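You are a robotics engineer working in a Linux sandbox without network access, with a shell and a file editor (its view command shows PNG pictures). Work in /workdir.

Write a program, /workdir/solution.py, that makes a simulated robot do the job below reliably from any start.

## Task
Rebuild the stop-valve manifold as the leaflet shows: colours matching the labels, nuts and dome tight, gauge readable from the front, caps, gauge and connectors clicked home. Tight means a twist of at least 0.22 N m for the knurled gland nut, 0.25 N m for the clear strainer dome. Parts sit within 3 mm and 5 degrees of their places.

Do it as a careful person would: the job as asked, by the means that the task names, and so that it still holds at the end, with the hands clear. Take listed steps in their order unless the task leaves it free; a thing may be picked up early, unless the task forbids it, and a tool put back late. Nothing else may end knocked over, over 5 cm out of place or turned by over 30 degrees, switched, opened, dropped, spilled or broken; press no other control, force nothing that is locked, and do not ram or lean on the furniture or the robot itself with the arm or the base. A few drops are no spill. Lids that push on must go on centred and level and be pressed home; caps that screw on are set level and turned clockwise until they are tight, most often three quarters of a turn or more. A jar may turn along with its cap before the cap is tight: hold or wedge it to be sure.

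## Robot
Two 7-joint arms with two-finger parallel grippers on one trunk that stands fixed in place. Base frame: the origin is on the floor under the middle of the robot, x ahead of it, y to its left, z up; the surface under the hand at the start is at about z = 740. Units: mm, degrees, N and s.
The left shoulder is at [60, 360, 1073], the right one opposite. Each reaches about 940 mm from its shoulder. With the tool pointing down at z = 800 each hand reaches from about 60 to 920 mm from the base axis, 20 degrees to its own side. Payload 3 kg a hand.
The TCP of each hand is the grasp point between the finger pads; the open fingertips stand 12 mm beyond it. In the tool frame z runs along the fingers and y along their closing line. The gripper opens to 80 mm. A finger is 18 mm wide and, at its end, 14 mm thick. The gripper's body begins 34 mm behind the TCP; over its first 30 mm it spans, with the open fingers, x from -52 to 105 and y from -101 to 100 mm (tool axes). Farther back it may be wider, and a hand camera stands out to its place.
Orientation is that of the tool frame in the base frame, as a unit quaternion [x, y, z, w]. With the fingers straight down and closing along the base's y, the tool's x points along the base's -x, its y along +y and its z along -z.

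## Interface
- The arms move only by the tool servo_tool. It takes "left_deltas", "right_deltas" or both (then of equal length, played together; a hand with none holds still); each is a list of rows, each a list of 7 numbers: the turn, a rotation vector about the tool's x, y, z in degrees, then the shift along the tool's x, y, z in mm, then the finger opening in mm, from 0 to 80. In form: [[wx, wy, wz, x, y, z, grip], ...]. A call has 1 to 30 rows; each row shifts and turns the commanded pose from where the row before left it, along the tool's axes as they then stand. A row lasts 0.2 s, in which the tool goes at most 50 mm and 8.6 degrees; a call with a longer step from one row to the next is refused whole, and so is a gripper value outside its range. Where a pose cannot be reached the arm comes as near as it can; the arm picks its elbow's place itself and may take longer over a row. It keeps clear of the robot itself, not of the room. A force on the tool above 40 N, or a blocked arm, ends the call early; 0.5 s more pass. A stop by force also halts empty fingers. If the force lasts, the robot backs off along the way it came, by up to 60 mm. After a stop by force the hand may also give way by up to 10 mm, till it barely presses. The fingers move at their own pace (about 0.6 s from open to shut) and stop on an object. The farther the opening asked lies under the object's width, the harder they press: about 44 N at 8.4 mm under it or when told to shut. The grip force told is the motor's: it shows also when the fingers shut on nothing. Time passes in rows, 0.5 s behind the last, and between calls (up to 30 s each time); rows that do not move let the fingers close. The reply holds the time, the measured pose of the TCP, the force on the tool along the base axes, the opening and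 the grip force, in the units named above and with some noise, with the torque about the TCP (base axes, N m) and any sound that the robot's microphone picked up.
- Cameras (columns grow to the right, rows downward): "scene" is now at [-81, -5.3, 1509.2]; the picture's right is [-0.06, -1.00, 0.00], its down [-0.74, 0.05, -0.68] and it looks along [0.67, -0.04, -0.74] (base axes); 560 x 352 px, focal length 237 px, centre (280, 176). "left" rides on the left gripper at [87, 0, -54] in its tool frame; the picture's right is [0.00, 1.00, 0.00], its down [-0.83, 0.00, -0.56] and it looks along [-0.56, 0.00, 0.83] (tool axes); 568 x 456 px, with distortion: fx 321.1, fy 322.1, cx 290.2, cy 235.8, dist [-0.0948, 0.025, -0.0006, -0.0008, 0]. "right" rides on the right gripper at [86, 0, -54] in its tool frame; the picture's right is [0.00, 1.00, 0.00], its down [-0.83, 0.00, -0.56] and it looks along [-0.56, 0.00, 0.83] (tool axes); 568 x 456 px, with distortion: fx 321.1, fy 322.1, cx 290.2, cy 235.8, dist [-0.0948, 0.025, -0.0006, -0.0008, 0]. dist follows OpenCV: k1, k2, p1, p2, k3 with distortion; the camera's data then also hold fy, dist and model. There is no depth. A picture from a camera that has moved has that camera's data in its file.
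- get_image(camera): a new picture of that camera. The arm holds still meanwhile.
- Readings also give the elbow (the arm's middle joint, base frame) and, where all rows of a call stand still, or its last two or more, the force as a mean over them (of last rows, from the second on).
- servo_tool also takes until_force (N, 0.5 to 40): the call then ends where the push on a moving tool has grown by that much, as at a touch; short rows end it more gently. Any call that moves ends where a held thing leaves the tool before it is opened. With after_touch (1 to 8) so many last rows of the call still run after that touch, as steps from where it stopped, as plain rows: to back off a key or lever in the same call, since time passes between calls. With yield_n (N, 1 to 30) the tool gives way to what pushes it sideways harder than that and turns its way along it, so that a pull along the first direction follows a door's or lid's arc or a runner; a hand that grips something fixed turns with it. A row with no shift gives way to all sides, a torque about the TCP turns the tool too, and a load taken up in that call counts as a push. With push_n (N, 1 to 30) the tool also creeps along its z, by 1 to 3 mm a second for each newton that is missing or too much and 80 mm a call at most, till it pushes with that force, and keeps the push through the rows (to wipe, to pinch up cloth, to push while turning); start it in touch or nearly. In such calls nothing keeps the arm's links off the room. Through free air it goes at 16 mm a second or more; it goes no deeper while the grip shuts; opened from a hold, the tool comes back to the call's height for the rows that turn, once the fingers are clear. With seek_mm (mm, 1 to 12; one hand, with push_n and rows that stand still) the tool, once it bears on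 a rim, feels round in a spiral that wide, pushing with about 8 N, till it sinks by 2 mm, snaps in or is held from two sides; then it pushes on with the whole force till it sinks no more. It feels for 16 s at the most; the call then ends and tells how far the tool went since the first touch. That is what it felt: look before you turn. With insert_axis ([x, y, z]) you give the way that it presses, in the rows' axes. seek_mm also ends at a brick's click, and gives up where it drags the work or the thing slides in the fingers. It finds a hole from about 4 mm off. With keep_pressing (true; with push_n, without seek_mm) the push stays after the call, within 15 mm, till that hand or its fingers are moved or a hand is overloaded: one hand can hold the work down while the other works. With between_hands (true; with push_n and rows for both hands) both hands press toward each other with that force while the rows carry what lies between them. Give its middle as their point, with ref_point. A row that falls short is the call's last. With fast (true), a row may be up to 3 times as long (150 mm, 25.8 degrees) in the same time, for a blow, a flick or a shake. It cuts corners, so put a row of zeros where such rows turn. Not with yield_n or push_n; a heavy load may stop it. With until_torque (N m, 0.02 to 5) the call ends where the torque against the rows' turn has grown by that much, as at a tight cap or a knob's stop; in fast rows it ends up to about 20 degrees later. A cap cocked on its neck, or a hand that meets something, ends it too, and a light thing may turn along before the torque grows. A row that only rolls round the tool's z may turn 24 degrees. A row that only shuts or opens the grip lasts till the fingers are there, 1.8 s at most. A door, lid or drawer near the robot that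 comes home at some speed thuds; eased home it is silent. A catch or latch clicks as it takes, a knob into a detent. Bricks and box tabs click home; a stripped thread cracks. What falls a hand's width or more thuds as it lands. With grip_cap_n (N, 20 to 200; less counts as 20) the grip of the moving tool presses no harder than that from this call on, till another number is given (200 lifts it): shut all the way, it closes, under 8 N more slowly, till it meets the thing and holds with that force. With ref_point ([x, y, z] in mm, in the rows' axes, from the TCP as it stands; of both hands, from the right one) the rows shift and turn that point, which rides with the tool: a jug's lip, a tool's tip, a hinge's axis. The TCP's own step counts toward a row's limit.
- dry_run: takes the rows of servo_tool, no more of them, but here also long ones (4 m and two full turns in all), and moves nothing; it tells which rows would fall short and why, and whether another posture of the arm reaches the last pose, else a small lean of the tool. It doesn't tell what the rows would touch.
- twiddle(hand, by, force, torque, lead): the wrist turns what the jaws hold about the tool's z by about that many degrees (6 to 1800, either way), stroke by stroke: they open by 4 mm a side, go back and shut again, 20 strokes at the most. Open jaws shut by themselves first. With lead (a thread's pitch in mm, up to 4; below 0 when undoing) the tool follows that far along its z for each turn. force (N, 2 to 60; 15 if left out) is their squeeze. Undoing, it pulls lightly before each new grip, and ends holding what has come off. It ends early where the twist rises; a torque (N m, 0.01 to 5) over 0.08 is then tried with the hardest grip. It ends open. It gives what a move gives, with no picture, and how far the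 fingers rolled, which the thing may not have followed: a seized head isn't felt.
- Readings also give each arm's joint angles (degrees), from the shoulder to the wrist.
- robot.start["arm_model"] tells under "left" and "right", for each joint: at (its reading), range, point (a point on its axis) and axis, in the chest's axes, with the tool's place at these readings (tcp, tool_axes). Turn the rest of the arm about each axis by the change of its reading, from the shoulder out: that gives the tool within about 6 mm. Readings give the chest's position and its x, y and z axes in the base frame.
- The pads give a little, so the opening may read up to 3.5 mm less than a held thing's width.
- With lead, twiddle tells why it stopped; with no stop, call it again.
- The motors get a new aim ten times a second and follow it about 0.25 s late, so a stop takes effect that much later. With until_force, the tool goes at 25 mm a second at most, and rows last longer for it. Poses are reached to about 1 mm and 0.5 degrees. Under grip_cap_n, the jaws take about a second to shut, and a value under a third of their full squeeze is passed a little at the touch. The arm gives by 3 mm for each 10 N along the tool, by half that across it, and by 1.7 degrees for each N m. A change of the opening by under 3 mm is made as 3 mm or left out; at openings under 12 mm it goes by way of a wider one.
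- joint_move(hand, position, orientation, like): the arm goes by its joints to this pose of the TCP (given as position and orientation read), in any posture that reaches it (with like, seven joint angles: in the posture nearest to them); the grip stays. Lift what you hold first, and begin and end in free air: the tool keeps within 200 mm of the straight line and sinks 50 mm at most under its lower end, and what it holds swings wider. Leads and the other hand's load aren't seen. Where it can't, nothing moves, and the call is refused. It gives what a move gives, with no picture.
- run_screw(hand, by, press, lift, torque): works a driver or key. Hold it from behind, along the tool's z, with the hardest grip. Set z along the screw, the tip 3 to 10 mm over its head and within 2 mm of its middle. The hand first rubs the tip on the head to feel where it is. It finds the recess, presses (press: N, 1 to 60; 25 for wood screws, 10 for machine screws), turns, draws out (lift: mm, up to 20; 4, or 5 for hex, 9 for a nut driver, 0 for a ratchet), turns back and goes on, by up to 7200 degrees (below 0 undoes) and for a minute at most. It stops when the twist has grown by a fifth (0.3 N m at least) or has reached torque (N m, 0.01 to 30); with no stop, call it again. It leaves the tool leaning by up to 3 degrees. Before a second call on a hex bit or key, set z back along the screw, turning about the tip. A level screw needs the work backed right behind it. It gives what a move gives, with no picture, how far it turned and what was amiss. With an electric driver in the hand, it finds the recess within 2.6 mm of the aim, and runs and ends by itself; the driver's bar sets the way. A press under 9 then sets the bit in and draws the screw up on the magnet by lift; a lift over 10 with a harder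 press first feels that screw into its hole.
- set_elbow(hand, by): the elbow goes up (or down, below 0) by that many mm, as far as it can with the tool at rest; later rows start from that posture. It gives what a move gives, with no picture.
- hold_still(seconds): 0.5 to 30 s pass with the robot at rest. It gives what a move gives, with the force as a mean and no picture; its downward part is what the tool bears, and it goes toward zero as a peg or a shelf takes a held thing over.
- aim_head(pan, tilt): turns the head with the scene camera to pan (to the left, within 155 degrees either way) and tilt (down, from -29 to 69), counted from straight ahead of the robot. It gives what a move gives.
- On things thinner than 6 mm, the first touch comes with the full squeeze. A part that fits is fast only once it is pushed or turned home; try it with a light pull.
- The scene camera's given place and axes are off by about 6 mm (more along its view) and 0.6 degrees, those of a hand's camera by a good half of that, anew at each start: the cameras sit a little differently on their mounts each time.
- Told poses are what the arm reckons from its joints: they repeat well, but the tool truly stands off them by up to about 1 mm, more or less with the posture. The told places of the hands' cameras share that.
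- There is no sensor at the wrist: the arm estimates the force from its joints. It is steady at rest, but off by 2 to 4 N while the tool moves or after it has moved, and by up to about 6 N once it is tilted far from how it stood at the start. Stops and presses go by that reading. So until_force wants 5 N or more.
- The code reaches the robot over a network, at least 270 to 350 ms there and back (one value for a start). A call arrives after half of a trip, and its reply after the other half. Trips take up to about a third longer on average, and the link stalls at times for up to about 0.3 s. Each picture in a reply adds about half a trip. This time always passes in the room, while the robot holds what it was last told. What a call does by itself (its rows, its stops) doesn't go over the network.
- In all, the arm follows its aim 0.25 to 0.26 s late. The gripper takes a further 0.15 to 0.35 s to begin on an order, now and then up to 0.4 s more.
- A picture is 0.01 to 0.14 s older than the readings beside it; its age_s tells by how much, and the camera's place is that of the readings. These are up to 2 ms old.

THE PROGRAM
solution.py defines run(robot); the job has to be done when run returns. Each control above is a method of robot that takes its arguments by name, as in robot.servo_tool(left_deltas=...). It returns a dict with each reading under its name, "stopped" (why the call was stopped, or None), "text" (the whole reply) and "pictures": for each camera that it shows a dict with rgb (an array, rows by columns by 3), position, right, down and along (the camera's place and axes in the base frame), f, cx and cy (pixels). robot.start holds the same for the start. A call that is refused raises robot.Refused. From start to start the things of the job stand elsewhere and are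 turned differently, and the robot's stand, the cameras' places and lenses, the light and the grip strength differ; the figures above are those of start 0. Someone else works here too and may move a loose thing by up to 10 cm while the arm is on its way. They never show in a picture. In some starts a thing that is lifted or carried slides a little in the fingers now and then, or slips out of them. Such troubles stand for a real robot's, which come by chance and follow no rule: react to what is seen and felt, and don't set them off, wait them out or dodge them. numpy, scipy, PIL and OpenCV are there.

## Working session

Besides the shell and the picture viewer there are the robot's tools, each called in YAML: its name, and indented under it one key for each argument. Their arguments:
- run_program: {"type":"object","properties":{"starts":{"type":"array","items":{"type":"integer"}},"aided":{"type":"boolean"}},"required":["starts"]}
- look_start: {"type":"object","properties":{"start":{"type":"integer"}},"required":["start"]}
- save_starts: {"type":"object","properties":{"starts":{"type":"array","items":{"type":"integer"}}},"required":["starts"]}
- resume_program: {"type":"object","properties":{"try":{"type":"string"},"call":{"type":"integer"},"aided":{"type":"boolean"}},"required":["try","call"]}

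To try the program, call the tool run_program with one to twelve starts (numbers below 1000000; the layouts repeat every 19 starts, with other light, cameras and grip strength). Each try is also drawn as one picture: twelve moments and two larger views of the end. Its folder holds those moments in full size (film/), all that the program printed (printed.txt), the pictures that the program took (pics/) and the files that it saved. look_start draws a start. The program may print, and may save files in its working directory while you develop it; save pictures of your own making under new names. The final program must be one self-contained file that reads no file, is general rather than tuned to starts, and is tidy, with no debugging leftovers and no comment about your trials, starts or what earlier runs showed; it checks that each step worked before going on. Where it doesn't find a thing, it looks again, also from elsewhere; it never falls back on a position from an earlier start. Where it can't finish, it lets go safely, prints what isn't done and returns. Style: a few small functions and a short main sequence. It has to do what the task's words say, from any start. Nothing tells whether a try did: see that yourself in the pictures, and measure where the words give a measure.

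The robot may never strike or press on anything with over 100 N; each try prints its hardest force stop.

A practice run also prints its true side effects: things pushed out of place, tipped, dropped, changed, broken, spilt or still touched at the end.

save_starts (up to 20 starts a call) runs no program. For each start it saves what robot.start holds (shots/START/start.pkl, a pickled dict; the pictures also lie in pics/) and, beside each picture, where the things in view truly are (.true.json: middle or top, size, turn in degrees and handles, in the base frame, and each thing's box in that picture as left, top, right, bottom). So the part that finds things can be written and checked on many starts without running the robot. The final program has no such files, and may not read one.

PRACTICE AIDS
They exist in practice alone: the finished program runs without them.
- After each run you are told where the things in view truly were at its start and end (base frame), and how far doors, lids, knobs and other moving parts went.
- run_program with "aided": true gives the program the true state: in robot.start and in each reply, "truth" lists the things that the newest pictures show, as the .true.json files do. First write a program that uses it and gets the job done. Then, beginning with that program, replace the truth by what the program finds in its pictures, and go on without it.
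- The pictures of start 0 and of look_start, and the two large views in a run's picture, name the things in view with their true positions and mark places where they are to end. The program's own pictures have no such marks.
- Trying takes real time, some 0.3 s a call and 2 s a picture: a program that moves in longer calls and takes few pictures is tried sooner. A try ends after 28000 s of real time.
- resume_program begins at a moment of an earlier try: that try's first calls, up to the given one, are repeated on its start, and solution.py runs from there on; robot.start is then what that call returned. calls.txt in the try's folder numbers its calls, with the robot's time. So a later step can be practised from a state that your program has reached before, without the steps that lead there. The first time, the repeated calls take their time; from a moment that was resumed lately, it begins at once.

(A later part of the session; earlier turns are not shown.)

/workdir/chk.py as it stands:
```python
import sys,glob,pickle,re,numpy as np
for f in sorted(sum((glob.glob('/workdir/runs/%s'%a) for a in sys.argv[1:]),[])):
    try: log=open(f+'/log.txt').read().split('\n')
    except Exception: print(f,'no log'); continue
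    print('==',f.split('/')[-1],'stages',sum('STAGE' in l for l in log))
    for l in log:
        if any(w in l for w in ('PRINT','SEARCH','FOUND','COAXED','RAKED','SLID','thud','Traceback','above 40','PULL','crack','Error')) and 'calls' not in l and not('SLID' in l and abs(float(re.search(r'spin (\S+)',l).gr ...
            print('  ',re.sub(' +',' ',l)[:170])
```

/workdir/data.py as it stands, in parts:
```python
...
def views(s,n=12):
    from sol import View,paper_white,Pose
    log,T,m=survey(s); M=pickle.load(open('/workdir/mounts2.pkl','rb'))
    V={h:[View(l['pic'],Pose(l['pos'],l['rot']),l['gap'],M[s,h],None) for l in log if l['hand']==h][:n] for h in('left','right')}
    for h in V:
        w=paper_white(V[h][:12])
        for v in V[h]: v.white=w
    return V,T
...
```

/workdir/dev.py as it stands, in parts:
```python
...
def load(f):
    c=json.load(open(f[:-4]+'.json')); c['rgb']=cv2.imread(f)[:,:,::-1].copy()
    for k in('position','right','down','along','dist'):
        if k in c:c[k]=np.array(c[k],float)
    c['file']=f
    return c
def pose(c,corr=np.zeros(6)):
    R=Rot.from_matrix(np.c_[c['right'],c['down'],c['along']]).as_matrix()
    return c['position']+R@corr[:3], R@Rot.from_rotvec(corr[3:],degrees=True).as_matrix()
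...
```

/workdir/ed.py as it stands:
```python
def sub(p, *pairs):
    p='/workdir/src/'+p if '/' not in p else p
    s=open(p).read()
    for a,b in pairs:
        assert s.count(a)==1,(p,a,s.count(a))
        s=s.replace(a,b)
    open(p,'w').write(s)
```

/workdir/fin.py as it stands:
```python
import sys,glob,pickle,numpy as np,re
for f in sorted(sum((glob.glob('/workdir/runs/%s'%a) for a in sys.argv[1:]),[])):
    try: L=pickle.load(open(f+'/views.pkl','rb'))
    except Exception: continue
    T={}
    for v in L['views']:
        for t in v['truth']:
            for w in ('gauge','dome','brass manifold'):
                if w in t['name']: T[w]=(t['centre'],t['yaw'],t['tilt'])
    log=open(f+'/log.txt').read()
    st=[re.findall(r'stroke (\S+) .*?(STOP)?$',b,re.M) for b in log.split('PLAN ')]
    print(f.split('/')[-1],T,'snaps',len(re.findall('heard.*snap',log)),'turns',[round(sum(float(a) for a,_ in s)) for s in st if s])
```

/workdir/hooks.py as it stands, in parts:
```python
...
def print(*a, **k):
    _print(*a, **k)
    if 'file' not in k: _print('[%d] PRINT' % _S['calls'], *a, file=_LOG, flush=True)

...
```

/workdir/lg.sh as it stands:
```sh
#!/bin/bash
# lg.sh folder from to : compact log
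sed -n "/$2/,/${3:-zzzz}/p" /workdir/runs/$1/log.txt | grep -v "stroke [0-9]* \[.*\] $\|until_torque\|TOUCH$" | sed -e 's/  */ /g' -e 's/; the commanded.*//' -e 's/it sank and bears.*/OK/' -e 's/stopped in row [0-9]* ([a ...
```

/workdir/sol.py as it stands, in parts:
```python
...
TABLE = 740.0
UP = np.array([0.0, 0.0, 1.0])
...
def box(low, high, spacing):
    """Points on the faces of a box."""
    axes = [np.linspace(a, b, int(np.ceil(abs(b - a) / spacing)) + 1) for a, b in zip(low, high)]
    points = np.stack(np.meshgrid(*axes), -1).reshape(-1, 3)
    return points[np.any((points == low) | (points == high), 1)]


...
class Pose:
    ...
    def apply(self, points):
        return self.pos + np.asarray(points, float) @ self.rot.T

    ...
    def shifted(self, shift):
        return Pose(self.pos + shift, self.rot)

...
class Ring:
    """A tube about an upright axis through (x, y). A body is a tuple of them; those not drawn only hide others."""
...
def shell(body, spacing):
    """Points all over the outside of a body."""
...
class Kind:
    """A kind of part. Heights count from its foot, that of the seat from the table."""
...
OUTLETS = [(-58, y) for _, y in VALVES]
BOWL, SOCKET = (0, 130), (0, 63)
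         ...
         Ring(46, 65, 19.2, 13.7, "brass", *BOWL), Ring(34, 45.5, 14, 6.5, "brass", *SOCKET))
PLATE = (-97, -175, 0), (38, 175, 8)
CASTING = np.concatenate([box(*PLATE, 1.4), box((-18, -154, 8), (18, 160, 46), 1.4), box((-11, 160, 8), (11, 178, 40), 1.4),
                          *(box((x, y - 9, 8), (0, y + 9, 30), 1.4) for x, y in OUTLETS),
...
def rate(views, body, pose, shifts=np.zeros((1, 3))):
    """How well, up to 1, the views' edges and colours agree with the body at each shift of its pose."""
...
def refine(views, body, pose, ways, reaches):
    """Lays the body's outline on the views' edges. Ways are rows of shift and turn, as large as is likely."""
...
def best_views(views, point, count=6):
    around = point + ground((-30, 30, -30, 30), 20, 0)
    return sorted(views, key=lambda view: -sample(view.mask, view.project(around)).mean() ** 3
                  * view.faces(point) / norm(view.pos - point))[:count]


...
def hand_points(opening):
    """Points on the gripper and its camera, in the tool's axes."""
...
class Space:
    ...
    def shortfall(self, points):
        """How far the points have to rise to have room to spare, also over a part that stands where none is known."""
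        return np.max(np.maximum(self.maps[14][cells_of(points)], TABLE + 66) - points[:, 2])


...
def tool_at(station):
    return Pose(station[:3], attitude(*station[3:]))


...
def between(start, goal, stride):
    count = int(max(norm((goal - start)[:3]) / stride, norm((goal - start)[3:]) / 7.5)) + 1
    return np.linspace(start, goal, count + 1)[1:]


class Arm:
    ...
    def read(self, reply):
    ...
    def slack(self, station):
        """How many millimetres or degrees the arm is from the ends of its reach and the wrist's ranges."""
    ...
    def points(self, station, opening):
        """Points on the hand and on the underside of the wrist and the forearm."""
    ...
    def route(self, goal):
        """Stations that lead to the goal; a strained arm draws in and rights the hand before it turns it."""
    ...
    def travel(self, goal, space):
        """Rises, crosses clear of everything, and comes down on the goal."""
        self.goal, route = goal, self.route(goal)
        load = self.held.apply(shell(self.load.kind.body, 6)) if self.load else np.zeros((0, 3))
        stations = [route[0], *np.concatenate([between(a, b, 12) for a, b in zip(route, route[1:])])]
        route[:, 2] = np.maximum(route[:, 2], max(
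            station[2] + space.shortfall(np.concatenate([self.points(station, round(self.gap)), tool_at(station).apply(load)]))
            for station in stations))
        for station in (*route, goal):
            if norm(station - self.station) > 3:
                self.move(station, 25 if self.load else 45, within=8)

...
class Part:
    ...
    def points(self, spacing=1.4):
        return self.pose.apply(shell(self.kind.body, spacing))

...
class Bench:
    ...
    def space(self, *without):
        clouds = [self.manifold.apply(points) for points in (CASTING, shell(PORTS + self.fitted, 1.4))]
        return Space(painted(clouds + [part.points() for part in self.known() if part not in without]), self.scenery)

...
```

```bash
cd /workdir && python3 -m pyflakes sol.py 2>&1 | head; awk 'length>120{print FILENAME":"FNR": "length}' src/*.py | wc -l; awk 'length>120{print FILENAME":"FNR":"$0}' src/*.py | cut -c5-; sed -n '/^def paper_white/,$p' src/b_view.py; sed -n 1,60p src/c_shapes.py | sed -n '/^COLOURS/,/^}/!p'; sed -n '/^def shell/,/^def cartridge/p' src/c_shapes.py; sed -n '1,/^class Space/p' src/e_room.py
```

```text
python3.13: No module named pyflakes
11
b_view.py:87:        fingers = [self.tool.apply([(x, side * (self.gap / 2 + y), z) for z, *span in pair for y in span for x in (-10, 10)])
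c_shapes.py:145:STRAINER = Kind("strainer", (Ring(0, 0.2, 9.7, 0, "dark"), Ring(1, 55, 12.7, 0, "steel"), Ring(55.8, 56, 9.7, 0, "dark")),
c_shapes.py:164:CASTING = np.concatenate([box(*PLATE, 1.4), box((-18, -154, 8), (18, 160, 46), 1.4), box((-11, 160, 8), (11, 178, 40), 1.4),
f_arm.py:176:        return np.concatenate([tool.apply(hand_points(opening)), *(centre + radius * self.BALL for centre, radius in balls)])
f_arm.py:190:        if min(map(self.slack, between(self.station, goal, 30))) > min(20, self.slack(self.station), self.slack(goal)) - 1:
f_arm.py:204:            station[2] + space.shortfall(np.concatenate([self.points(station, round(self.gap)), tool_at(station).apply(load)]))
g_plan.py:63:    return [[Pose((TABLE + floor + 0.5 - np.min(shell(kind.body, 6) @ rot[2])) * UP - rot @ kind.middle * (1, 1, 0), rot)
g_plan.py:71:               for lean, shift, rise in ((0, 4, 19), (10, 0, 10), (17, 0.5, 13.5), (31, 2, 14)) for yaw in range(0, 360, 30)]
g_plan.py:197:        direct = seat and part.pose.lean < 6 and not bank and (tilt == 0 if kind.screws or kind.wall else -26 < tilt < 21)
h_bench.py:140:        return away and all(away) and rate(best_views(self.first_views, part.middle), part.visible, part.pose) > rating / 2
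i_job.py:47:    slid = refine([view], kind.body, pose.shifted(slides[rate([view], kind.body, pose, slides).argmax()]), ways, (5, 3, 2))
def paper_white(views):
    """The colour of the bright, plain things in the views."""
    pixels = np.concatenate([view.rgb[::4, ::4][view.mask[::4, ::4] > 0] for view in views])
    low, high = np.percentile(pixels.min(1), [90, 98])
    return pixels[(pixels.min(1) >= low) & (pixels.min(1) <= high)].mean(0)


# ---------------------------------------------------------------- shapes

# colour: log(red/green), log(blue/green), log brightness against white paper; then their spreads


@dataclass(frozen=True)
class Ring:
    """A tube about an upright axis through (x, y). A body is a tuple of them; those not drawn only hide others."""
    bottom: float
    top: float
    outer: float
    inner: float
    colour: str
    x: float = 0.0
    y: float = 0.0
    lobes: float = 0.0
    drawn: bool = True

    def at(self, angles, radius, z):
        if radius == self.outer:
            radius = radius - self.lobes * np.cos(8 * angles)
        return np.stack(np.broadcast_arrays(self.x + radius * np.cos(angles), self.y + radius * np.sin(angles), z), -1)

    def holds(self, points):
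        x, y = points[..., 0] - self.x, points[..., 1] - self.y
        radius = np.hypot(x, y)
        outer = self.outer - self.lobes * np.cos(8 * np.arctan2(y, x)) if self.lobes else self.outer
        return ((radius < outer - 0.1) & (radius >= self.inner * 1.01)
                & (points[..., 2] > self.bottom + 0.05) & (points[..., 2] < self.top - 0.05))


def in_sight(body, points, eye):
    """Which points of a body the eye sees past the body itself."""
    path = points[:, None] + unit(eye - points)[:, None] * np.geomspace(0.8, 90, 30)[:, None]
    return ~np.any([ring.holds(path).any(1) for ring in body], 0)


def outline(body, eye):
    """Points and directions of the edges at which the eye sees past a body's rings, in the body's axes."""
    points, tangents = [], []
    for ring in (ring for ring in body if ring.drawn):
        spots, ways = [], []
        for radius, z in itertools.product({ring.outer, ring.inner} - {0}, (ring.bottom, ring.top)):
            angles = np.linspace(0, 2 * np.pi, 8 * int(2 + radius / 4), endpoint=False)
            spots.append(ring.at(angles, radius, z))
            ways.append(ring.at(angles + 0.02, radius, z) - ring.at(angles - 0.02, radius, z))
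        towards = eye[:2] - (ring.x, ring.y)
        if norm(towards) > 2 * ring.outer:
            for side in (1, -1):
                angle = np.arctan2(towards[1], towards[0]) + side * np.arccos(ring.outer / norm(towards))
                spots.append(ring.at(angle, ring.outer, np.arange(ring.bottom + 1.5, ring.top - 1, 2.5)))
def shell(body, spacing):
    """Points all over the outside of a body."""
    points = []
    for ring in body:
        angles = np.linspace(0, 2 * np.pi, int(7 * ring.outer / spacing) + 4)
        points += [ring.at(angles, ring.outer, z) for z in np.arange(ring.bottom, ring.top, spacing)]
        points += [ring.at(angles, radius, z) for radius in np.arange(ring.outer, ring.inner, -spacing)
                   for z in (ring.bottom, ring.top)]
    return np.concatenate(points)


# ---------------------------------------------------------------- the parts and the manifold

@dataclass(frozen=True)
class Kind:
    """A kind of part. Heights count from its foot, that of the seat from the table."""
    name: str
    body: tuple
    grips: tuple            # height of the pads' middle, and the part's width there
    seat: float             # where its foot ends up
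    travel: float = 0.0     # the last stretch, over which it is screwed or pressed home
    screws: bool = False
    clicks: bool = False
    period: float = 0.0     # the turn after which it looks the same, if it is not round
    wall: float = 0.0       # the radius of the pads' middle, if it is taken by its wall
    reversible: bool = False

    @property
    def height(self):
        return self.body[-1].top

    @property
    def middle(self):
        return np.array([0, 0, self.height / 2])

    @property
    def tall(self):
        return self.height > 40


def cartridge(colour):


# ---------------------------------------------------------------- room to move

def cells_of(points, cell=CELL):
    """The indices of the points in a map of the area."""
    counts = np.subtract(AREA[1::2], AREA[::2]) // cell
    return tuple(np.clip((points[..., :2] - AREA[::2]) // cell, 0, counts - 1).astype(int).T)


def disc(radius):
    return cv2.getStructuringElement(cv2.MORPH_ELLIPSE, (2 * int(np.ceil(radius / CELL)) + 1,) * 2)


def stereo_points(first, second):
    """What two views taken side by side both see, matched in their pictures of the table's plane."""
    a, b = sorted((first, second), key=lambda view: view.pos[1])
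    step = 1.5
    grid = ground((a.pos[0] - 10, a.pos[0] + 900, a.pos[1] - 700, a.pos[1] + 520), step, TABLE)
    pixels = a.project(grid), b.project(grid)
    matcher = cv2.StereoSGBM_create(-8, 112, 5, P1=600, P2=3600, disp12MaxDiff=1, uniquenessRatio=8,
                                    speckleWindowSize=80, speckleRange=1, mode=cv2.STEREO_SGBM_MODE_SGBM_3WAY)
    shift = matcher.compute(sample(a.rgb, pixels[0]), sample(b.rgb, pixels[1])) / 16
    columns = np.clip(np.arange(shift.shape[1]) - np.round(shift).astype(int), 0, shift.shape[1] - 1)
    good = (shift > -8) & (sample(a.mask, pixels[0]) * np.take_along_axis(sample(b.mask, pixels[1]), columns, 1) > 0.99)
    share = shift[good] * step / (shift[good] * step + b.pos[1] - a.pos[1])
    return grid[good] + share[:, None] * (a.pos - grid[good])


def relief(views):
    """The height of everything in the area; zero where it was not seen."""
    maps = []
    for first, second in zip(views, views[1:]):
        if abs(first.pos[0] - second.pos[0]) < 10 and 40 < abs(first.pos[1] - second.pos[1]) < 100:
            points = stereo_points(first, second)
            maps.append(np.zeros(ground(AREA, 2 * CELL, 0).shape[:2], np.float32))
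            np.maximum.at(maps[-1], cells_of(points, 2 * CELL), points[:, 2])
    maps = np.sort(maps, 0)[::-1]
    heights = np.take_along_axis(maps, np.maximum(1, ((maps > 0).sum(0) - 1) // 2)[None], 0)[0]
    return cv2.resize(cv2.medianBlur(heights, 3), None, fx=2, fy=2, interpolation=cv2.INTER_NEAREST)


def mosaic(views, points):
    """How white the views show points, up to about 1."""
    total = 1e-9
    for view in views:
        weight = view.faces(points) * (300 / norm(points - view.pos, axis=-1)) ** 4
        total = total + sample(view.masked, view.project(points)) * weight[..., None] / [*view.white, 255]
    return total[..., :3].min(-1) / total[..., 3]


def leaflets(views, nearest):
    """The height map of the leaflets that lean back behind the work: white paper that is sharp on a leaning plane."""
    slope, feet = np.tan(np.radians(30)), nearest + np.arange(0, 81, 3)
    rise, y, _ = np.moveaxis(ground((30, 140, *AREA[2:]), CELL, 0), -1, 0)
    greys = [mosaic(views, np.dstack([foot + slope * rise, y, TABLE + rise])) for foot in feet]
    white = ndimage.grey_closing(np.percentile(greys, 75, axis=1), (1, 11))
    paper = white > np.percentile(white, [10, 60]).mean()
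    sharp = ndimage.uniform_filter1d(np.square(np.diff(greys, axis=1)).sum(1), 31)
    best = ndimage.median_filter(filled(sharp.argmax(0), ndimage.binary_erosion(paper.all(0), iterations=8)), 31)
    heights = np.minimum(ground(AREA, CELL, 0)[..., 0] - feet[best], 290 * slope) / slope
    return np.float32((TABLE + heights) * (heights > 0) * paper[best, np.arange(len(best))])


def filled(values, known):
    """The values, each unknown one replaced by the nearest that is known."""
    return values[tuple(ndimage.distance_transform_edt(~known, return_distances=False, return_indices=True))]


def painted(clouds):
    """The height map of clouds of points."""
    heights = np.zeros(ground(AREA, CELL, 0).shape[:2], np.float32)
    for points in clouds:
        np.maximum.at(heights, cells_of(points), points[:, 2])
    return heights


@cache
def hand_points(opening):
    """Points on the gripper and its camera, in the tool's axes."""
    finger = np.concatenate([box((-9, 0, -5.5), (9, 14, 11.5), 4), box((-9, 8, -14), (9, 20, -7), 4),
                             box((-9, 14, -34), (9, 26, -17), 4)]) + (0, opening / 2, 0)
    return np.concatenate([finger, finger * (1, -1, 1), box((-21, -102, -115), (21, 102, -34), 7),
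                           box((-52, -14, -82), (-27, 14, -45), 7), box((74, -14, -83), (110, 14, -50), 7),
                           box((21, -14, -115), (95, 14, -70), 9)])


class Space:
```

```bash
cd /workdir && python3 - <<'X'
from ed import sub
sub('b_view.py',
('''        fingers = [self.tool.apply([(x, side * (self.gap / 2 + y), z) for z, *span in pair for y in span for x in (-10, 10)])
                   for side in (1, -1) for pair in zip(sections, sections[1:])]
''','''        corners = np.array([[(x, self.gap / 2 + y, z) for y in span for x in (-10, 10)] for z, *span in sections])
        fingers = [self.tool.apply(np.concatenate(pair) * (1, side, 1))
                   for side in (1, -1) for pair in zip(corners, corners[1:])]
'''))
s=open('src/c_shapes.py').read()
sub('c_shapes.py',
('''STRAINER = Kind("strainer", (Ring(0, 0.2, 9.7, 0, "dark"), Ring(1, 55, 12.7, 0, "steel"), Ring(55.8, 56, 9.7, 0, "dark")),
                ((45, 26),), 46, reversible=True)
''','''STRAINER = Kind("strainer", (Ring(0, 0.2, 9.7, 0, "dark"), Ring(1, 55, 12.7, 0, "steel"),
                             Ring(55.8, 56, 9.7, 0, "dark")), ((45, 26),), 46, reversible=True)
'''),
('''CASTING = np.concatenate([box(*PLATE, 1.4), box((-18, -154, 8), (18, 160, 46), 1.4), box((-11, 160, 8), (11, 178, 40), 1.4),
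                          *(box((x, y - 9, 8), (0, y + 9, 30), 1.4) for x, y in OUTLETS),
                          shell((Ring(8, 46, 28, 0, "brass", *BOWL),), 1.4)])
''','''BLOCKS = [((-97, -175, 0), (38, 175, 8)), ((-18, -154, 8), (18, 160, 46)), ((-11, 160, 8), (11, 178, 40)),
          *(((x, y - 9, 8), (0, y + 9, 30)) for x, y in OUTLETS)]
CASTING = np.concatenate([*(box(*block, 1.4) for block in BLOCKS), shell((Ring(8, 46, 28, 0, "brass", *BOWL),), 1.4)])
'''),
('''PLATE = (-97, -175, 0), (38, 175, 8)
''',''))
sub('f_arm.py',
('''        return np.concatenate([tool.apply(hand_points(opening)), *(centre + radius * self.BALL for centre, radius in balls)])
''','''        return np.concatenate([tool.apply(hand_points(opening)), *(at + radius * self.BALL for at, radius in balls)])
'''),
('''        if min(map(self.slack, between(self.station, goal, 30))) > min(20, self.slack(self.station), self.slack(goal)) - 1:
''','''        enough = min(20, self.slack(self.station), self.slack(goal)) - 1
        if min(map(self.slack, between(self.station, goal, 30))) > enough:
'''),
('''        route[:, 2] = np.maximum(route[:, 2], max(
            station[2] + space.shortfall(np.concatenate([self.points(station, round(self.gap)), tool_at(station).apply(load)]))
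            for station in stations))
''','''        clouds = [np.r_[self.points(station, round(self.gap)), tool_at(station).apply(load)] for station in stations]
        height = max(station[2] + space.shortfall(cloud) for station, cloud in zip(stations, clouds))
        route[:, 2] = np.maximum(route[:, 2], height)
'''))
sub('g_plan.py',
('''    return [[Pose((TABLE + floor + 0.5 - np.min(shell(kind.body, 6) @ rot[2])) * UP - rot @ kind.middle * (1, 1, 0), rot)
''','''    points = shell(kind.body, 6)
    return [[Pose((TABLE + floor + 0.5 - np.min(points @ rot[2])) * UP - rot @ kind.middle * (1, 1, 0), rot)
'''),
('''               for lean, shift, rise in ((0, 4, 19), (10, 0, 10), (17, 0.5, 13.5), (31, 2, 14)) for yaw in range(0, 360, 30)]
''','''               for lean, shift, rise in ((0, 4, 19), (10, 0, 10), (17, 0.5, 13.5), (31, 2, 14))
               for yaw in range(0, 360, 30)]
'''),
('''        direct = seat and part.pose.lean < 6 and not bank and (tilt == 0 if kind.screws or kind.wall else -26 < tilt < 21)
''','''        fitting = tilt == 0 if kind.screws or kind.wall else -26 < tilt < 21
        direct = seat and part.pose.lean < 6 and fitting and not bank
'''))
sub('h_bench.py',
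('''        return away and all(away) and rate(best_views(self.first_views, part.middle), part.visible, part.pose) > rating / 2
''','''        views = best_views(self.first_views, part.middle)
        return bool(away) and all(away) and rate(views, part.visible, part.pose)[0] > rating / 2
'''))
sub('i_job.py',
('''    slid = refine([view], kind.body, pose.shifted(slides[rate([view], kind.body, pose, slides).argmax()]), ways, (5, 3, 2))
''','''    slide = slides[rate([view], kind.body, pose, slides).argmax()]
    slid = refine([view], kind.body, pose.shifted(slide), ways, (5, 3, 2))
'''))
X
grep -n PLATE src/*.py; ./dev.sh; python3 - <<'X'
import ast,re,collections
src=open('/workdir/sol.py').read(); t=ast.parse(src)
names=collections.Counter(re.findall(r'[A-Za-z_]\w*',src))
for n in ast.walk(t):
    if isinstance(n,(ast.FunctionDef,ast.ClassDef)) and names[n.name]<2: print('unused',n.name)
    if isinstance(n,ast.FunctionDef):
        used={x.id for x in ast.walk(n) if isinstance(x,ast.Name) and isinstance(x.ctx,ast.Load)}
        for a in n.args.args:
            if a.arg not in used and a.arg!='self': print('unused arg',n.name,a.arg)
        for x in ast.walk(n):
            if isinstance(x,ast.Name) and isinstance(x.ctx,ast.Store) and x.id not in used and x.id!='_': print('unused var',n.name,x.id)
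for k,v in names.items():
    if v==1 and (k.isupper()): print('once',k)
print(len(src.split('\n')),max(map(len,src.split('\n'))))
X
python3 mock.py 17 2>&1 | tail -3
```

```text
built
once BORDER_REPLICATE
once COLOR_RGB2GRAY
once MORPH_ELLIPSE
once P1
once P2
once STEREO_SGBM_MODE_SGBM_3WAY
once INTER_NEAREST
1654 120
17 calls 507 rows 2524 cpu 30
```

run_program:
  starts: [18,104,123,142,161,207]
  aided: true

```text
start 18: the program ran to its end; ended at 1326 s after 628 calls; force stops 0; side effects: none; picture: runs/058_start18/film.png
truly, at the start (base frame, mm): red valve cartridge middle [845.0, -21.0, 767.0], turned 38.0 degrees; black handwheel middle [829.0, -398.0, 746.0], turned -110.0 degrees; blue valve cartridge middle [472.0, 25.0, 767.0], turned -144.0 degrees; black handwheel middle [439.0, -286.0, 746.0], turned 106.0 degrees; green valve cartridge middle [568.0, 4.0, 767.0], turned -76.0 degrees; black handwheel middle [722.0, -385.0, 746.0], turned 167.0 degrees; orange sealing ring middle [924.0, -364.0, 744.0], turned 173.0 degrees; gauze strainer middle [855.0, 40.0, 768.0], turned 13.0 degrees; knurled gland nut middle [570.0, 105.0, 747.0], turned -171.0 degrees; red index cap middle [519.0, -65.0, 747.0], turned -78.0 degrees; white hose connector middle [791.0, -118.0, 771.0], turned -92.0 degrees; knurled gland nut middle [630.0, 100.0, 747.0], turned -88.0 degrees; blue index cap middle [513.0, -149.0, 747.0], turned -150.0 degrees; white hose connector middle [789.0, -168.0, 771.0], turned -92.0 degrees; knurled gland nut middle [714.0, 127.0, 747.0], turned -103.0 degrees; green index cap middle [566.0, -71.0, 747.0], turned -64.0 degrees
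truly, at the end (base frame, mm): red valve cartridge middle [699.0, -111.0, 813.0], turned 23.0 degrees; black handwheel middle [701.0, -243.0, 826.0], turned -133.0 degrees; blue valve cartridge middle [700.0, -177.0, 813.0], turned -174.0 degrees; black handwheel middle [700.0, -177.0, 826.0], turned -179.0 degrees; green valve cartridge middle [701.0, -243.0, 813.0], turned -90.0 degrees; black handwheel middle [699.0, -111.0, 826.0], turned 135.0 degrees; orange sealing ring middle [698.0, 20.0, 790.0], turned -67.0 degrees; gauze strainer middle [699.0, 19.0, 814.0], turned -1.0 degrees; knurled gland nut middle [700.0, -111.0, 803.0], turned 174.0 degrees; red index cap middle [699.0, -111.0, 839.0], turned -93.0 degrees; white hose connector middle [642.0, -111.0, 789.0], turned 59.0 degrees; knurled gland nut middle [700.0, -177.0, 803.0], turned -176.0 degrees; blue index cap middle [700.0, -177.0, 839.0], turned -119.0 degrees; white hose connector middle [642.0, -177.0, 789.0], turned -107.0 degrees; knurled gland nut middle [701.0, -243.0, 803.0], turned 179.0 degrees; green index cap middle [701.0, -243.0, 839.0], turned -121.0 degrees
gland nut: it slipped out of the fingers
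calls 628 clock 1325.5 real 899

start 104: the program ran to its end; ended at 1184 s after 574 calls; force stops 0; side effects: none; picture: runs/058_start104/film.png
truly, at the start (base frame, mm): red valve cartridge middle [412.0, 51.0, 767.0], turned -151.0 degrees; black handwheel middle [395.0, -253.0, 746.0], turned 142.0 degrees; blue valve cartridge middle [803.0, -162.0, 767.0], turned -177.0 degrees; black handwheel middle [622.0, -336.0, 746.0], turned 91.0 degrees; green valve cartridge middle [472.0, 102.0, 767.0], turned -99.0 degrees; black handwheel middle [704.0, -297.0, 746.0], turned -25.0 degrees; orange sealing ring middle [792.0, -352.0, 744.0], turned -98.0 degrees; gauze strainer middle [880.0, 209.0, 768.0], turned 114.0 degrees; knurled gland nut middle [475.0, 177.0, 747.0], turned -44.0 degrees; white hose connector middle [748.0, -52.0, 771.0], turned -90.0 degrees; knurled gland nut middle [574.0, 172.0, 747.0], turned -97.0 degrees; blue index cap middle [511.0, -170.0, 747.0], turned -79.0 degrees; white hose connector middle [748.0, -102.0, 771.0], turned -90.0 degrees; knurled gland nut middle [652.0, 165.0, 747.0], turned -107.0 degrees; white hose connector middle [748.0, -152.0, 771.0], turned -90.0 degrees; clear strainer dome middle [737.0, 180.0, 767.0], turned -133.0 degrees
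truly, at the end (base frame, mm): black handwheel middle [650.0, -62.0, 826.0], turned 180.0 degrees; blue valve cartridge middle [650.0, -128.0, 813.0], turned -178.0 degrees; black handwheel middle [651.0, -128.0, 826.0], turned 89.0 degrees; green valve cartridge middle [650.0, -194.0, 813.0], turned -130.0 degrees; black handwheel middle [650.0, -195.0, 826.0], turned -45.0 degrees; orange sealing ring middle [652.0, 67.0, 790.0], turned -70.0 degrees; gauze strainer middle [651.0, 68.0, 814.0], turned 163.0 degrees; knurled gland nut middle [650.0, -62.0, 803.0], turned -70.0 degrees; red index cap middle [651.0, -63.0, 839.0], turned -95.0 degrees; white hose connector middle [592.0, -61.0, 789.0], turned -150.0 degrees; knurled gland nut middle [650.0, -128.0, 803.0], turned -177.0 degrees; blue index cap middle [650.0, -128.0, 839.0], turned -94.0 degrees; white hose connector middle [592.0, -127.0, 789.0], turned -61.0 degrees; knurled gland nut middle [649.0, -194.0, 803.0], turned -155.0 degrees; green index cap middle [650.0, -194.0, 839.0], turned -114.0 degrees; white hose connector middle [592.0, -194.0, 789.0], turned -74.0 degrees
calls 574 clock 1184.0 real 854

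start 123: the program ran to its end; ended at 1227 s after 603 calls; force stops 1, the hardest at 41 N; side effects: none; picture: runs/058_start123/film.png
truly, at the start (base frame, mm): red valve cartridge middle [412.0, 50.0, 767.0], turned -151.0 degrees; black handwheel middle [395.0, -254.0, 746.0], turned 142.0 degrees; blue valve cartridge middle [803.0, -162.0, 767.0], turned -177.0 degrees; black handwheel middle [622.0, -336.0, 746.0], turned 91.0 degrees; green valve cartridge middle [472.0, 102.0, 767.0], turned -99.0 degrees; black handwheel middle [704.0, -297.0, 746.0], turned -25.0 degrees; orange sealing ring middle [792.0, -352.0, 744.0], turned -99.0 degrees; gauze strainer middle [880.0, 209.0, 768.0], turned 114.0 degrees; knurled gland nut middle [475.0, 177.0, 747.0], turned -44.0 degrees; red index cap middle [473.0, -54.0, 747.0], turned -111.0 degrees; white hose connector middle [748.0, -52.0, 771.0], turned -90.0 degrees; knurled gland nut middle [574.0, 171.0, 747.0], turned -97.0 degrees; blue index cap middle [511.0, -170.0, 747.0], turned -79.0 degrees; white hose connector middle [748.0, -102.0, 771.0], turned -90.0 degrees; knurled gland nut middle [652.0, 165.0, 747.0], turned -107.0 degrees; green index cap middle [475.0, -124.0, 747.0], turned -101.0 degrees
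truly, at the end (base frame, mm): black handwheel middle [650.0, -128.0, 826.0], turned -180.0 degrees; blue valve cartridge middle [650.0, -128.0, 813.0], turned -177.0 degrees; black handwheel middle [650.0, -61.0, 826.0], turned 135.0 degrees; green valve cartridge middle [650.0, -194.0, 813.0], turned -129.0 degrees; black handwheel middle [649.0, -194.0, 826.0], turned -44.0 degrees; orange sealing ring middle [651.0, 68.0, 790.0], turned -69.0 degrees; gauze strainer middle [650.0, 68.0, 814.0], turned 150.0 degrees; knurled gland nut middle [650.0, -62.0, 803.0], turned -79.0 degrees; red index cap middle [650.0, -62.0, 839.0], turned -96.0 degrees; white hose connector middle [592.0, -62.0, 789.0], turned -120.0 degrees; knurled gland nut middle [650.0, -128.0, 803.0], turned -120.0 degrees; blue index cap middle [650.0, -128.0, 839.0], turned -109.0 degrees; white hose connector middle [592.0, -194.0, 789.0], turned 0.0 degrees; knurled gland nut middle [650.0, -194.0, 803.0], turned -150.0 degrees; green index cap middle [650.0, -194.0, 839.0], turned -71.0 degrees; white hose connector middle [592.0, -128.0, 789.0], turned 30.0 degrees
green cap: it is not where it was seen
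calls 603 clock 1226.8 real 824

start 142: the program ran to its end; ended at 1178 s after 575 calls; force stops 1, the hardest at 42 N; side effects: none; picture: runs/058_start142/film.png
truly, at the start (base frame, mm): red valve cartridge middle [412.0, 51.0, 767.0], turned -151.0 degrees; black handwheel middle [395.0, -253.0, 746.0], turned 142.0 degrees; blue valve cartridge middle [803.0, -162.0, 767.0], turned -177.0 degrees; black handwheel middle [622.0, -336.0, 746.0], turned 91.0 degrees; green valve cartridge middle [472.0, 102.0, 767.0], turned -99.0 degrees; black handwheel middle [704.0, -297.0, 746.0], turned -25.0 degrees; orange sealing ring middle [792.0, -352.0, 744.0], turned -98.0 degrees; gauze strainer middle [880.0, 209.0, 768.0], turned 114.0 degrees; knurled gland nut middle [475.0, 177.0, 747.0], turned -44.0 degrees; white hose connector middle [748.0, -52.0, 771.0], turned -90.0 degrees; knurled gland nut middle [574.0, 172.0, 747.0], turned -97.0 degrees; blue index cap middle [511.0, -170.0, 747.0], turned -79.0 degrees; white hose connector middle [748.0, -102.0, 771.0], turned -90.0 degrees; knurled gland nut middle [652.0, 165.0, 747.0], turned -107.0 degrees; white hose connector middle [748.0, -152.0, 771.0], turned -90.0 degrees; clear strainer dome middle [737.0, 180.0, 767.0], turned -133.0 degrees
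truly, at the end (base frame, mm): black handwheel middle [651.0, -63.0, 826.0], turned -180.0 degrees; blue valve cartridge middle [651.0, -128.0, 813.0], turned -177.0 degrees; black handwheel middle [651.0, -128.0, 826.0], turned 180.0 degrees; green valve cartridge middle [651.0, -194.0, 813.0], turned -129.0 degrees; black handwheel middle [651.0, -194.0, 826.0], turned -44.0 degrees; orange sealing ring middle [651.0, 68.0, 790.0], turned -83.0 degrees; gauze strainer middle [652.0, 68.0, 814.0], turned 150.0 degrees; knurled gland nut middle [651.0, -62.0, 803.0], turned -62.0 degrees; red index cap middle [651.0, -62.0, 839.0], turned -96.0 degrees; white hose connector middle [593.0, -62.0, 789.0], turned -15.0 degrees; knurled gland nut middle [651.0, -128.0, 803.0], turned -179.0 degrees; blue index cap middle [651.0, -128.0, 839.0], turned -110.0 degrees; white hose connector middle [593.0, -127.0, 789.0], turned -75.0 degrees; knurled gland nut middle [651.0, -194.0, 803.0], turned -157.0 degrees; green index cap middle [651.0, -194.0, 839.0], turned -112.0 degrees; white hose connector middle [593.0, -194.0, 789.0], turned 165.0 degrees
calls 575 clock 1177.3 real 821

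start 161: the program ran to its end; ended at 1248 s after 587 calls; force stops 0; side effects: none; picture: runs/058_start161/film.png
truly, at the start (base frame, mm): red valve cartridge middle [412.0, 51.0, 767.0], turned -151.0 degrees; black handwheel middle [395.0, -253.0, 746.0], turned 142.0 degrees; blue valve cartridge middle [803.0, -162.0, 767.0], turned -177.0 degrees; black handwheel middle [622.0, -336.0, 746.0], turned 91.0 degrees; green valve cartridge middle [472.0, 102.0, 767.0], turned -99.0 degrees; black handwheel middle [704.0, -297.0, 746.0], turned -25.0 degrees; orange sealing ring middle [792.0, -352.0, 744.0], turned -98.0 degrees; gauze strainer middle [880.0, 209.0, 768.0], turned 114.0 degrees; knurled gland nut middle [475.0, 177.0, 747.0], turned -44.0 degrees; red index cap middle [473.0, -54.0, 747.0], turned -111.0 degrees; white hose connector middle [748.0, -52.0, 771.0], turned -90.0 degrees; knurled gland nut middle [574.0, 172.0, 747.0], turned -97.0 degrees; blue index cap middle [511.0, -170.0, 747.0], turned -79.0 degrees; white hose connector middle [748.0, -102.0, 771.0], turned -90.0 degrees; knurled gland nut middle [652.0, 165.0, 747.0], turned -107.0 degrees; white hose connector middle [748.0, -152.0, 771.0], turned -90.0 degrees
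truly, at the end (base frame, mm): black handwheel middle [649.0, -62.0, 826.0], turned 179.0 degrees; blue valve cartridge middle [649.0, -128.0, 813.0], turned -177.0 degrees; black handwheel middle [648.0, -128.0, 826.0], turned -179.0 degrees; green valve cartridge middle [647.0, -194.0, 813.0], turned -128.0 degrees; black handwheel middle [647.0, -194.0, 826.0], turned -46.0 degrees; orange sealing ring middle [652.0, 68.0, 790.0], turned -68.0 degrees; gauze strainer middle [651.0, 68.0, 814.0], turned 157.0 degrees; knurled gland nut middle [649.0, -62.0, 803.0], turned -73.0 degrees; red index cap middle [649.0, -62.0, 839.0], turned -96.0 degrees; white hose connector middle [591.0, -61.0, 789.0], turned -120.0 degrees; knurled gland nut middle [648.0, -128.0, 803.0], turned -115.0 degrees; blue index cap middle [649.0, -128.0, 839.0], turned -109.0 degrees; white hose connector middle [589.0, -193.0, 788.0], turned -30.0 degrees; knurled gland nut middle [647.0, -194.0, 803.0], turned -149.0 degrees; green index cap middle [647.0, -194.0, 839.0], turned -114.0 degrees; white hose connector middle [590.0, -127.0, 789.0], turned 105.0 degrees
calls 587 clock 1247.6 real 890

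start 207: the program ran to its end; ended at 1226 s after 593 calls; force stops 0; side effects: none; picture: runs/058_start207/film.png
truly, at the start (base frame, mm): red valve cartridge middle [746.0, 200.0, 767.0], turned 103.0 degrees; black handwheel middle [497.0, -192.0, 746.0], turned -54.0 degrees; blue valve cartridge middle [895.0, 178.0, 767.0], turned 161.0 degrees; black handwheel middle [527.0, -313.0, 746.0], turned 29.0 degrees; green valve cartridge middle [805.0, 115.0, 767.0], turned 11.0 degrees; black handwheel middle [771.0, -340.0, 746.0], turned -133.0 degrees; orange sealing ring middle [650.0, -302.0, 744.0], turned 121.0 degrees; gauze strainer middle [353.0, 54.0, 768.0], turned 85.0 degrees; knurled gland nut middle [523.0, 167.0, 747.0], turned 104.0 degrees; red index cap middle [501.0, -49.0, 747.0], turned -111.0 degrees; white hose connector middle [743.0, -68.0, 771.0], turned -92.0 degrees; knurled gland nut middle [605.0, 163.0, 747.0], turned -87.0 degrees; blue index cap middle [451.0, -60.0, 747.0], turned -67.0 degrees; white hose connector middle [741.0, -118.0, 771.0], turned -92.0 degrees; knurled gland nut middle [686.0, 154.0, 747.0], turned -178.0 degrees; green index cap middle [502.0, 14.0, 747.0], turned -92.0 degrees
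truly, at the end (base frame, mm): black handwheel middle [649.0, -62.0, 826.0], turned -47.0 degrees; blue valve cartridge middle [650.0, -128.0, 813.0], turned 108.0 degrees; black handwheel middle [649.0, -128.0, 826.0], turned 89.0 degrees; green valve cartridge middle [650.0, -194.0, 813.0], turned -34.0 degrees; black handwheel middle [650.0, -194.0, 826.0], turned 1.0 degrees; orange sealing ring middle [650.0, 68.0, 790.0], turned 106.0 degrees; gauze strainer middle [650.0, 68.0, 814.0], turned 55.0 degrees; knurled gland nut middle [650.0, -62.0, 803.0], turned 81.0 degrees; red index cap middle [650.0, -62.0, 839.0], turned -110.0 degrees; white hose connector middle [592.0, -128.0, 789.0], turned 118.0 degrees; knurled gland nut middle [650.0, -128.0, 803.0], turned -99.0 degrees; blue index cap middle [650.0, -128.0, 839.0], turned -67.0 degrees; white hose connector middle [592.0, -194.0, 789.0], turned 148.0 degrees; knurled gland nut middle [650.0, -194.0, 803.0], turned -176.0 degrees; green index cap middle [650.0, -194.0, 839.0], turned -92.0 degrees; white hose connector middle [592.0, -62.0, 788.0], turned -107.0 degrees
calls 593 clock 1225.4 real 853
```

```bash
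cd /workdir; python3 chk.py '058_*' | cut -c1-150; python3 fin.py '058_*' | sed 's/{.*}//'; for s in 161 123 142; do grep -h "stroke.*STOP\|  port \|limit at 40\|PLAN" runs/058_start$s/log.txt | sed 's/  */ /g' | awk '/PLAN/{n=$3" "$4} /port/{print n,$0} /STOP|limit/{print}' | cut -c1-105 | sed -n '4,14p;20,40p' | grep -v "cap\|conn\|ring\|wheel"; echo; done
```

```text
== 058_start104 stages 1
== 058_start123 stages 1
   [371] PRINT green cap: it is not where it was seen
   [371] SEARCH green cap [ 474.6 -124. 745.7]
   [388] FOUND [ 526.1 -118.6 745.4] lean 0 err [ 0.1 -0.6 -1.6] #91
== 058_start142 stages 1
== 058_start161 stages 1
== 058_start18 stages 2
   [86] inhand #34 r 0.22 SLID [ 1.5 -0. 1.1] [1.5 0. ] spin -0 r 0.44
   [236] PRINT gland nut: it slipped out of the fingers
   [236] SEARCH gland nut [489.5 109.4 827.5]
   [248] FOUND [486.9 112.5 747. ] lean 0 err [-0.1 0.5 -0. ] #62
   [430] RAKED [ 885.1 -364. 745.2] 180.0 -30 50
   [554] inhand #128 r 0.43 SLID [-0. 0. 0.] [-0. -0.] spin 3 r 0.42
== 058_start207 stages 2
   [344] inhand #79 r 0.30 SLID [-1. -0. -0.3] [ 0.6 -0. ] spin 0 r 0.52
058_start104  snaps 7 turns [1133, 1209, 1106, 1098]
058_start123  snaps 7 turns [1110, 1114, 1110, 1092]
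058_start142  snaps 7 turns [1116, 1124, 1116, 1099]
058_start161  snaps 7 turns [1207, 1124, 1109, 1097]
058_start18  snaps 7 turns [1127, 1128, 1107, 1105]
058_start207  snaps 7 turns [1113, 1121, 1117, 1105]
blue cartridge [92] port [ 651.2 -127.7 740.3] moved [-0.2 -0.2 0. ] yaw 0.09 rate 0.45
green cartridge [105] port [ 651.3 -194. 740.4] moved [ 0. -0.2 0.1] yaw 0.05 rate 0.46
green cartridge [111] port [ 651.3 -193.6 740.4] moved [-0. 0.4 0. ] yaw 0.03 rate 0.44
gland nut [124] port [651.4 -61.6 740.3] moved [ 0.1 -0.1 -0.1] yaw 0.26 rate 0.40
[158] stroke 3 [649.2 -62.2 812.8] STOP
[163] stroke 4 [651.5 -61.9 813. ] STOP
gland nut [179] port [ 651.3 -128.4 741.3] moved [-0.4 -0.8 1. ] yaw -0.22 rate 0.39
[208] stroke 161 [ 649.9 -128.6 813.9] STOP
[213] stroke 2 [ 650.8 -128. 813.7] STOP
gland nut [229] port [ 648.5 -194.7 739.6] moved [-2.5 -0.3 -1.6] yaw -0.63 rate 0.42
[260] stroke 145 [ 648.7 -194. 811. ] STOP
strainer (0, [437] port [652.5 67.5 739.2] moved [ 0.7 -0. 0.1] yaw -1.69 rate 0.52
strainer (0, [445] port [652.7 67.7 739.2] moved [0.2 0.2 0. ] yaw -1.74 rate 0.46
dome (0, [459] port [651.5 68. 741.7] moved [-1.2 0.3 2.4] yaw -1.27 rate 0.51
[488] stroke 135 [651.4 67.5 839.6] STOP
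[493] stroke 2 [652.2 68.5 839.8] STOP
gauge (0, [511] port [650.7 1. 740.2] moved [ 0.7 -0. -1.5] yaw -0.83 rate 0.40

blue cartridge [94] port [ 651.1 -128.3 740. ] moved [0.3 0. 0. ] yaw 0.05 rate 0.43
green cartridge [107] port [ 650.8 -195. 740.2] moved [-0.4 -0.7 0.2] yaw -0.05 rate 0.45
green cartridge [113] port [ 650.8 -195.1 740.2] moved [ 0. -0.1 0. ] yaw -0.21 rate 0.43
gland nut [126] port [650.8 -62.2 740.1] moved [-0.5 0.8 -0. ] yaw 0.38 rate 0.38
[155] stroke 149 [650.5 -63.1 811.5] STOP
[160] stroke 1 [651.5 -62.4 812.2] STOP
gland nut [176] port [ 650.4 -127.8 740.3] moved [-0.8 0.5 0.2] yaw -0.02 rate 0.40
[206] stroke 142 [ 650.6 -127.5 811.3] STOP
[211] stroke 10 [ 651.5 -127.1 812.9] STOP
gland nut [227] port [ 650.3 -194.3 740.4] moved [-0. -0.5 0. ] yaw -0.15 rate 0.43
[255] stroke 146 [ 650.5 -193.5 812. ] STOP
strainer (0, [459] port [651.2 67.6 740.1] moved [ 0.2 -0.2 0.6] yaw -0.78 rate 0.52
strainer (0, [465] port [651.1 67.6 740.1] moved [-0.1 -0.1 0. ] yaw -0.66 rate 0.47
dome (0, [479] port [650.5 68.1 740.8] moved [-0.5 0.6 0.7] yaw -0.71 rate 0.51
[508] stroke 130 [650.4 67.7 838.3] STOP
[513] stroke 1 [650.2 68. 839.4] STOP
gauge (0, [529] port [650.8 1. 740. ] moved [ 1.1 -0.1 -0.8] yaw -0.18 rate 0.37

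blue cartridge [92] port [ 650.8 -127. 740. ] moved [0.1 0.3 0. ] yaw 0.03 rate 0.45
green cartridge [105] port [ 650.8 -193.5 739.9] moved [-0.1 -0.6 -0. ] yaw 0.07 rate 0.47
green cartridge [111] port [ 650.7 -193.4 739.9] moved [-0.1 0.1 0. ] yaw -0.08 rate 0.47
gland nut [124] port [650.5 -61.4 740.4] moved [-0.3 0. 0.5] yaw 0.01 rate 0.41
[152] stroke 144 [650.3 -61.6 812.7] STOP
[157] stroke 12 [649.7 -61.3 812.4] STOP
gland nut [172] port [ 651. -127.4 739.7] moved [ 0.5 -0. -0.7] yaw 0.05 rate 0.39
[203] stroke 149 [ 651. -127.4 811.7] STOP
[208] stroke 16 [ 651.5 -127.7 812.5] STOP
gland nut [223] port [ 650.7 -193.7 740.1] moved [-0.3 -0.3 0.4] yaw 0.10 rate 0.44
[251] stroke 143 [ 651.1 -193.5 811.8] STOP
strainer (0, [431] port [651.1 68. 739.9] moved [-0. 0.1 -0. ] yaw -0.31 rate 0.52
strainer (0, [437] port [651.2 68. 739.9] moved [ 0.1 -0.1 0. ] yaw -0.33 rate 0.46
dome (0, [452] port [651.4 67.5 740.3] moved [ 0.2 -0.5 0.4] yaw -0.48 rate 0.50
[481] stroke 137 [651.1 68.6 837.6] STOP
[486] stroke 3 [650.7 67.2 838.7] STOP
gauge (0, [502] port [650.3 1.7 739.9] moved [-0.5 1.2 -0.5] yaw 0.17 rate 0.40
```

```bash
cd /workdir && for s in 123 142; do grep -h -B4 -A2 "limit at 40" runs/058_start$s/log.txt | sed 's/  */ /g' | cut -c1-150; echo; done; python3 - <<'X'
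import pickle,numpy as np
for s in (161,104,207,18):
    L=pickle.load(open('/workdir/runs/058_start%d/views.pkl'%s,'rb')); last=None; out=[]
    for v in L['views']:
        for t in v['truth']:
            if 'brass manifold' in t['name']:
                x=(tuple(float(c) for c in t['centre'][:2]),t['yaw'])
                if x!=last: out.append((v['call'],v['tag'],x)); last=x
    print(s,out)
X
./lg.sh 058_start161 "PLAN gland nut" "PLAN handwheel" | grep -v "seen\|held" | cut -c1-150
```

```text
161 [(57, 'red cartridge', ((621.0, -62.0), -90.0)), (435, 'strainer', ((619.0, -62.0), -91.0))]
104 []
207 []
18 []
[111] PLAN gland nut (0, 0) [475.4 177.7 739.3] lean 0 right yaw 45 tilt 0 h 13 c3 t=207 cpu 1s J3 [-3, 21]
[124] inhand #46 r 0.40 
[124] port [651.4 -61.6 740.3] moved [ 0.1 -0.1 -0.1] yaw 0.26 rate 0.40
[127] sink 6 short 5.4 side [-0.5 0.3] yaw 30 tilt -0.1
[158] stroke 3 [649.2 -62.2 812.8] STOP
[163] stroke 4 [651.5 -61.9 813. ] STOP
[165] PLAN gland nut (0, -66) [574.6 171.6 739.6] lean 0 left yaw -45 tilt 0 h 13 c3 t=320 cpu 1s J3 [-3, 48]
[179] inhand #51 r 0.43 
[179] port [ 651.3 -128.4 741.3] moved [-0.4 -0.8 1. ] yaw -0.22 rate 0.39
[182] sink 6 short 5.0 side [-0.1 0. ] yaw -45 tilt -0.2
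[208] stroke 161 [ 649.9 -128.6 813.9] STOP
[213] stroke 2 [ 650.8 -128. 813.7] STOP
[215] PLAN gland nut (0, -132) [652.3 165.2 740.7] lean 0 right yaw 45 tilt 0 h 13 c4 t=430 cpu 1s J3 [-1, 34]
[229] inhand #56 r 0.43 
[229] port [ 648.5 -194.7 739.6] moved [-2.5 -0.3 -1.6] yaw -0.63 rate 0.42
[232] sink 6 short 14.2 side [ 1.1 -0.4] yaw 15 tilt 0.1
[234] {'push_n': 10, 'seek_mm': 4} [ 649.2 -193.9 814.9] F [ 0.6 -1. 0.2] gap 37.2 went: [-1.3, 0.4, -9.8] | : OK
[260] stroke 145 [ 648.7 -194. 811. ] STOP
[265] stroke 3 [ 647.5 -194.2 812.4] STOP
[267] PLAN handwheel (0, 0) [ 395.7 -254.4 739. ] lean 0 left yaw -60 tilt 0 h 11 c2 t=548 cpu 1s J3 [-31, 136]
```

```bash
cd /workdir && for s in 123 142; do grep -n "stopped in" runs/058_start$s/log.txt | grep -v "TOUCH\|torque grew" | sed 's/  */ /g' | cut -c1-250; grep -n "F \[" runs/058_start$s/log.txt | awk -F'F \\[' '{split($2,a,"]"); n=split(a[1],b," "); if (b[1]^2+b[2]^2+b[3]^2>900) print}' | sed 's/  */ /g' | cut -c1-170; ls runs/058_start$s; done; grep -n "limit\|force" runs/058_start123/calls.txt | head -5 | cut -c1-200
```

```text
128:[343] servo_tool {'until_force': 28} [651.3 -62.2 844.4] F [-4.6 1.9 5.7] gap 17.4 heard: snap | stopped in row 16 (left hand): the force on the tool passed its limit at 41 N (the readings are from after the stop); the commanded pose is now the m
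calls.txt
film
film.png
find92.pkl
log.txt
pics
printed.txt
scenery.pkl
solution.py
states.pkl
views.pkl
61:[177] servo_tool {'push_n': 10, 'seek_mm': 4} [ 651. -127.4 815.3] F [-0.6 -1.5 -2.6] gap 37.0 the right tool went since the first touch: [-1.7, -0.7, -8.6] | stopped in row 8 (right hand): it sank and bears again, or is held from two sides; the c
130:[338] servo_tool {'push_n': 10, 'seek_mm': 4} [652. -63.3 846.2] F [-0.3 -1.2 0.2] gap 17.4 the left tool went since the first touch: [-0.5, 0.6, -5.8] | heard: snap | stopped in row 7 (left hand): it sank and bears again, or is held from two sid
151:[379] servo_tool {'push_n': 10, 'seek_mm': 4} [ 651.6 -193.3 847.3] F [-0.9 -0.5 2.9] gap 17.9 the right tool went since the first touch: [-1.2, 0.0, -4.6] | stopped in row 8 (right hand): it sank and bears again, or is held from two sides; the c
220:[529] servo_tool {'until_force': 28} [591.9 -60.6 807.6] F [-2.2 -2.7 4.3] gap 10.7 heard: snap | stopped in row 15 (right hand): the force on the tool passed its limit at 42 N (the readings are from after the stop); the commanded pose is now the
calls.txt
film
film.png
log.txt
pics
printed.txt
scenery.pkl
solution.py
states.pkl
views.pkl
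```

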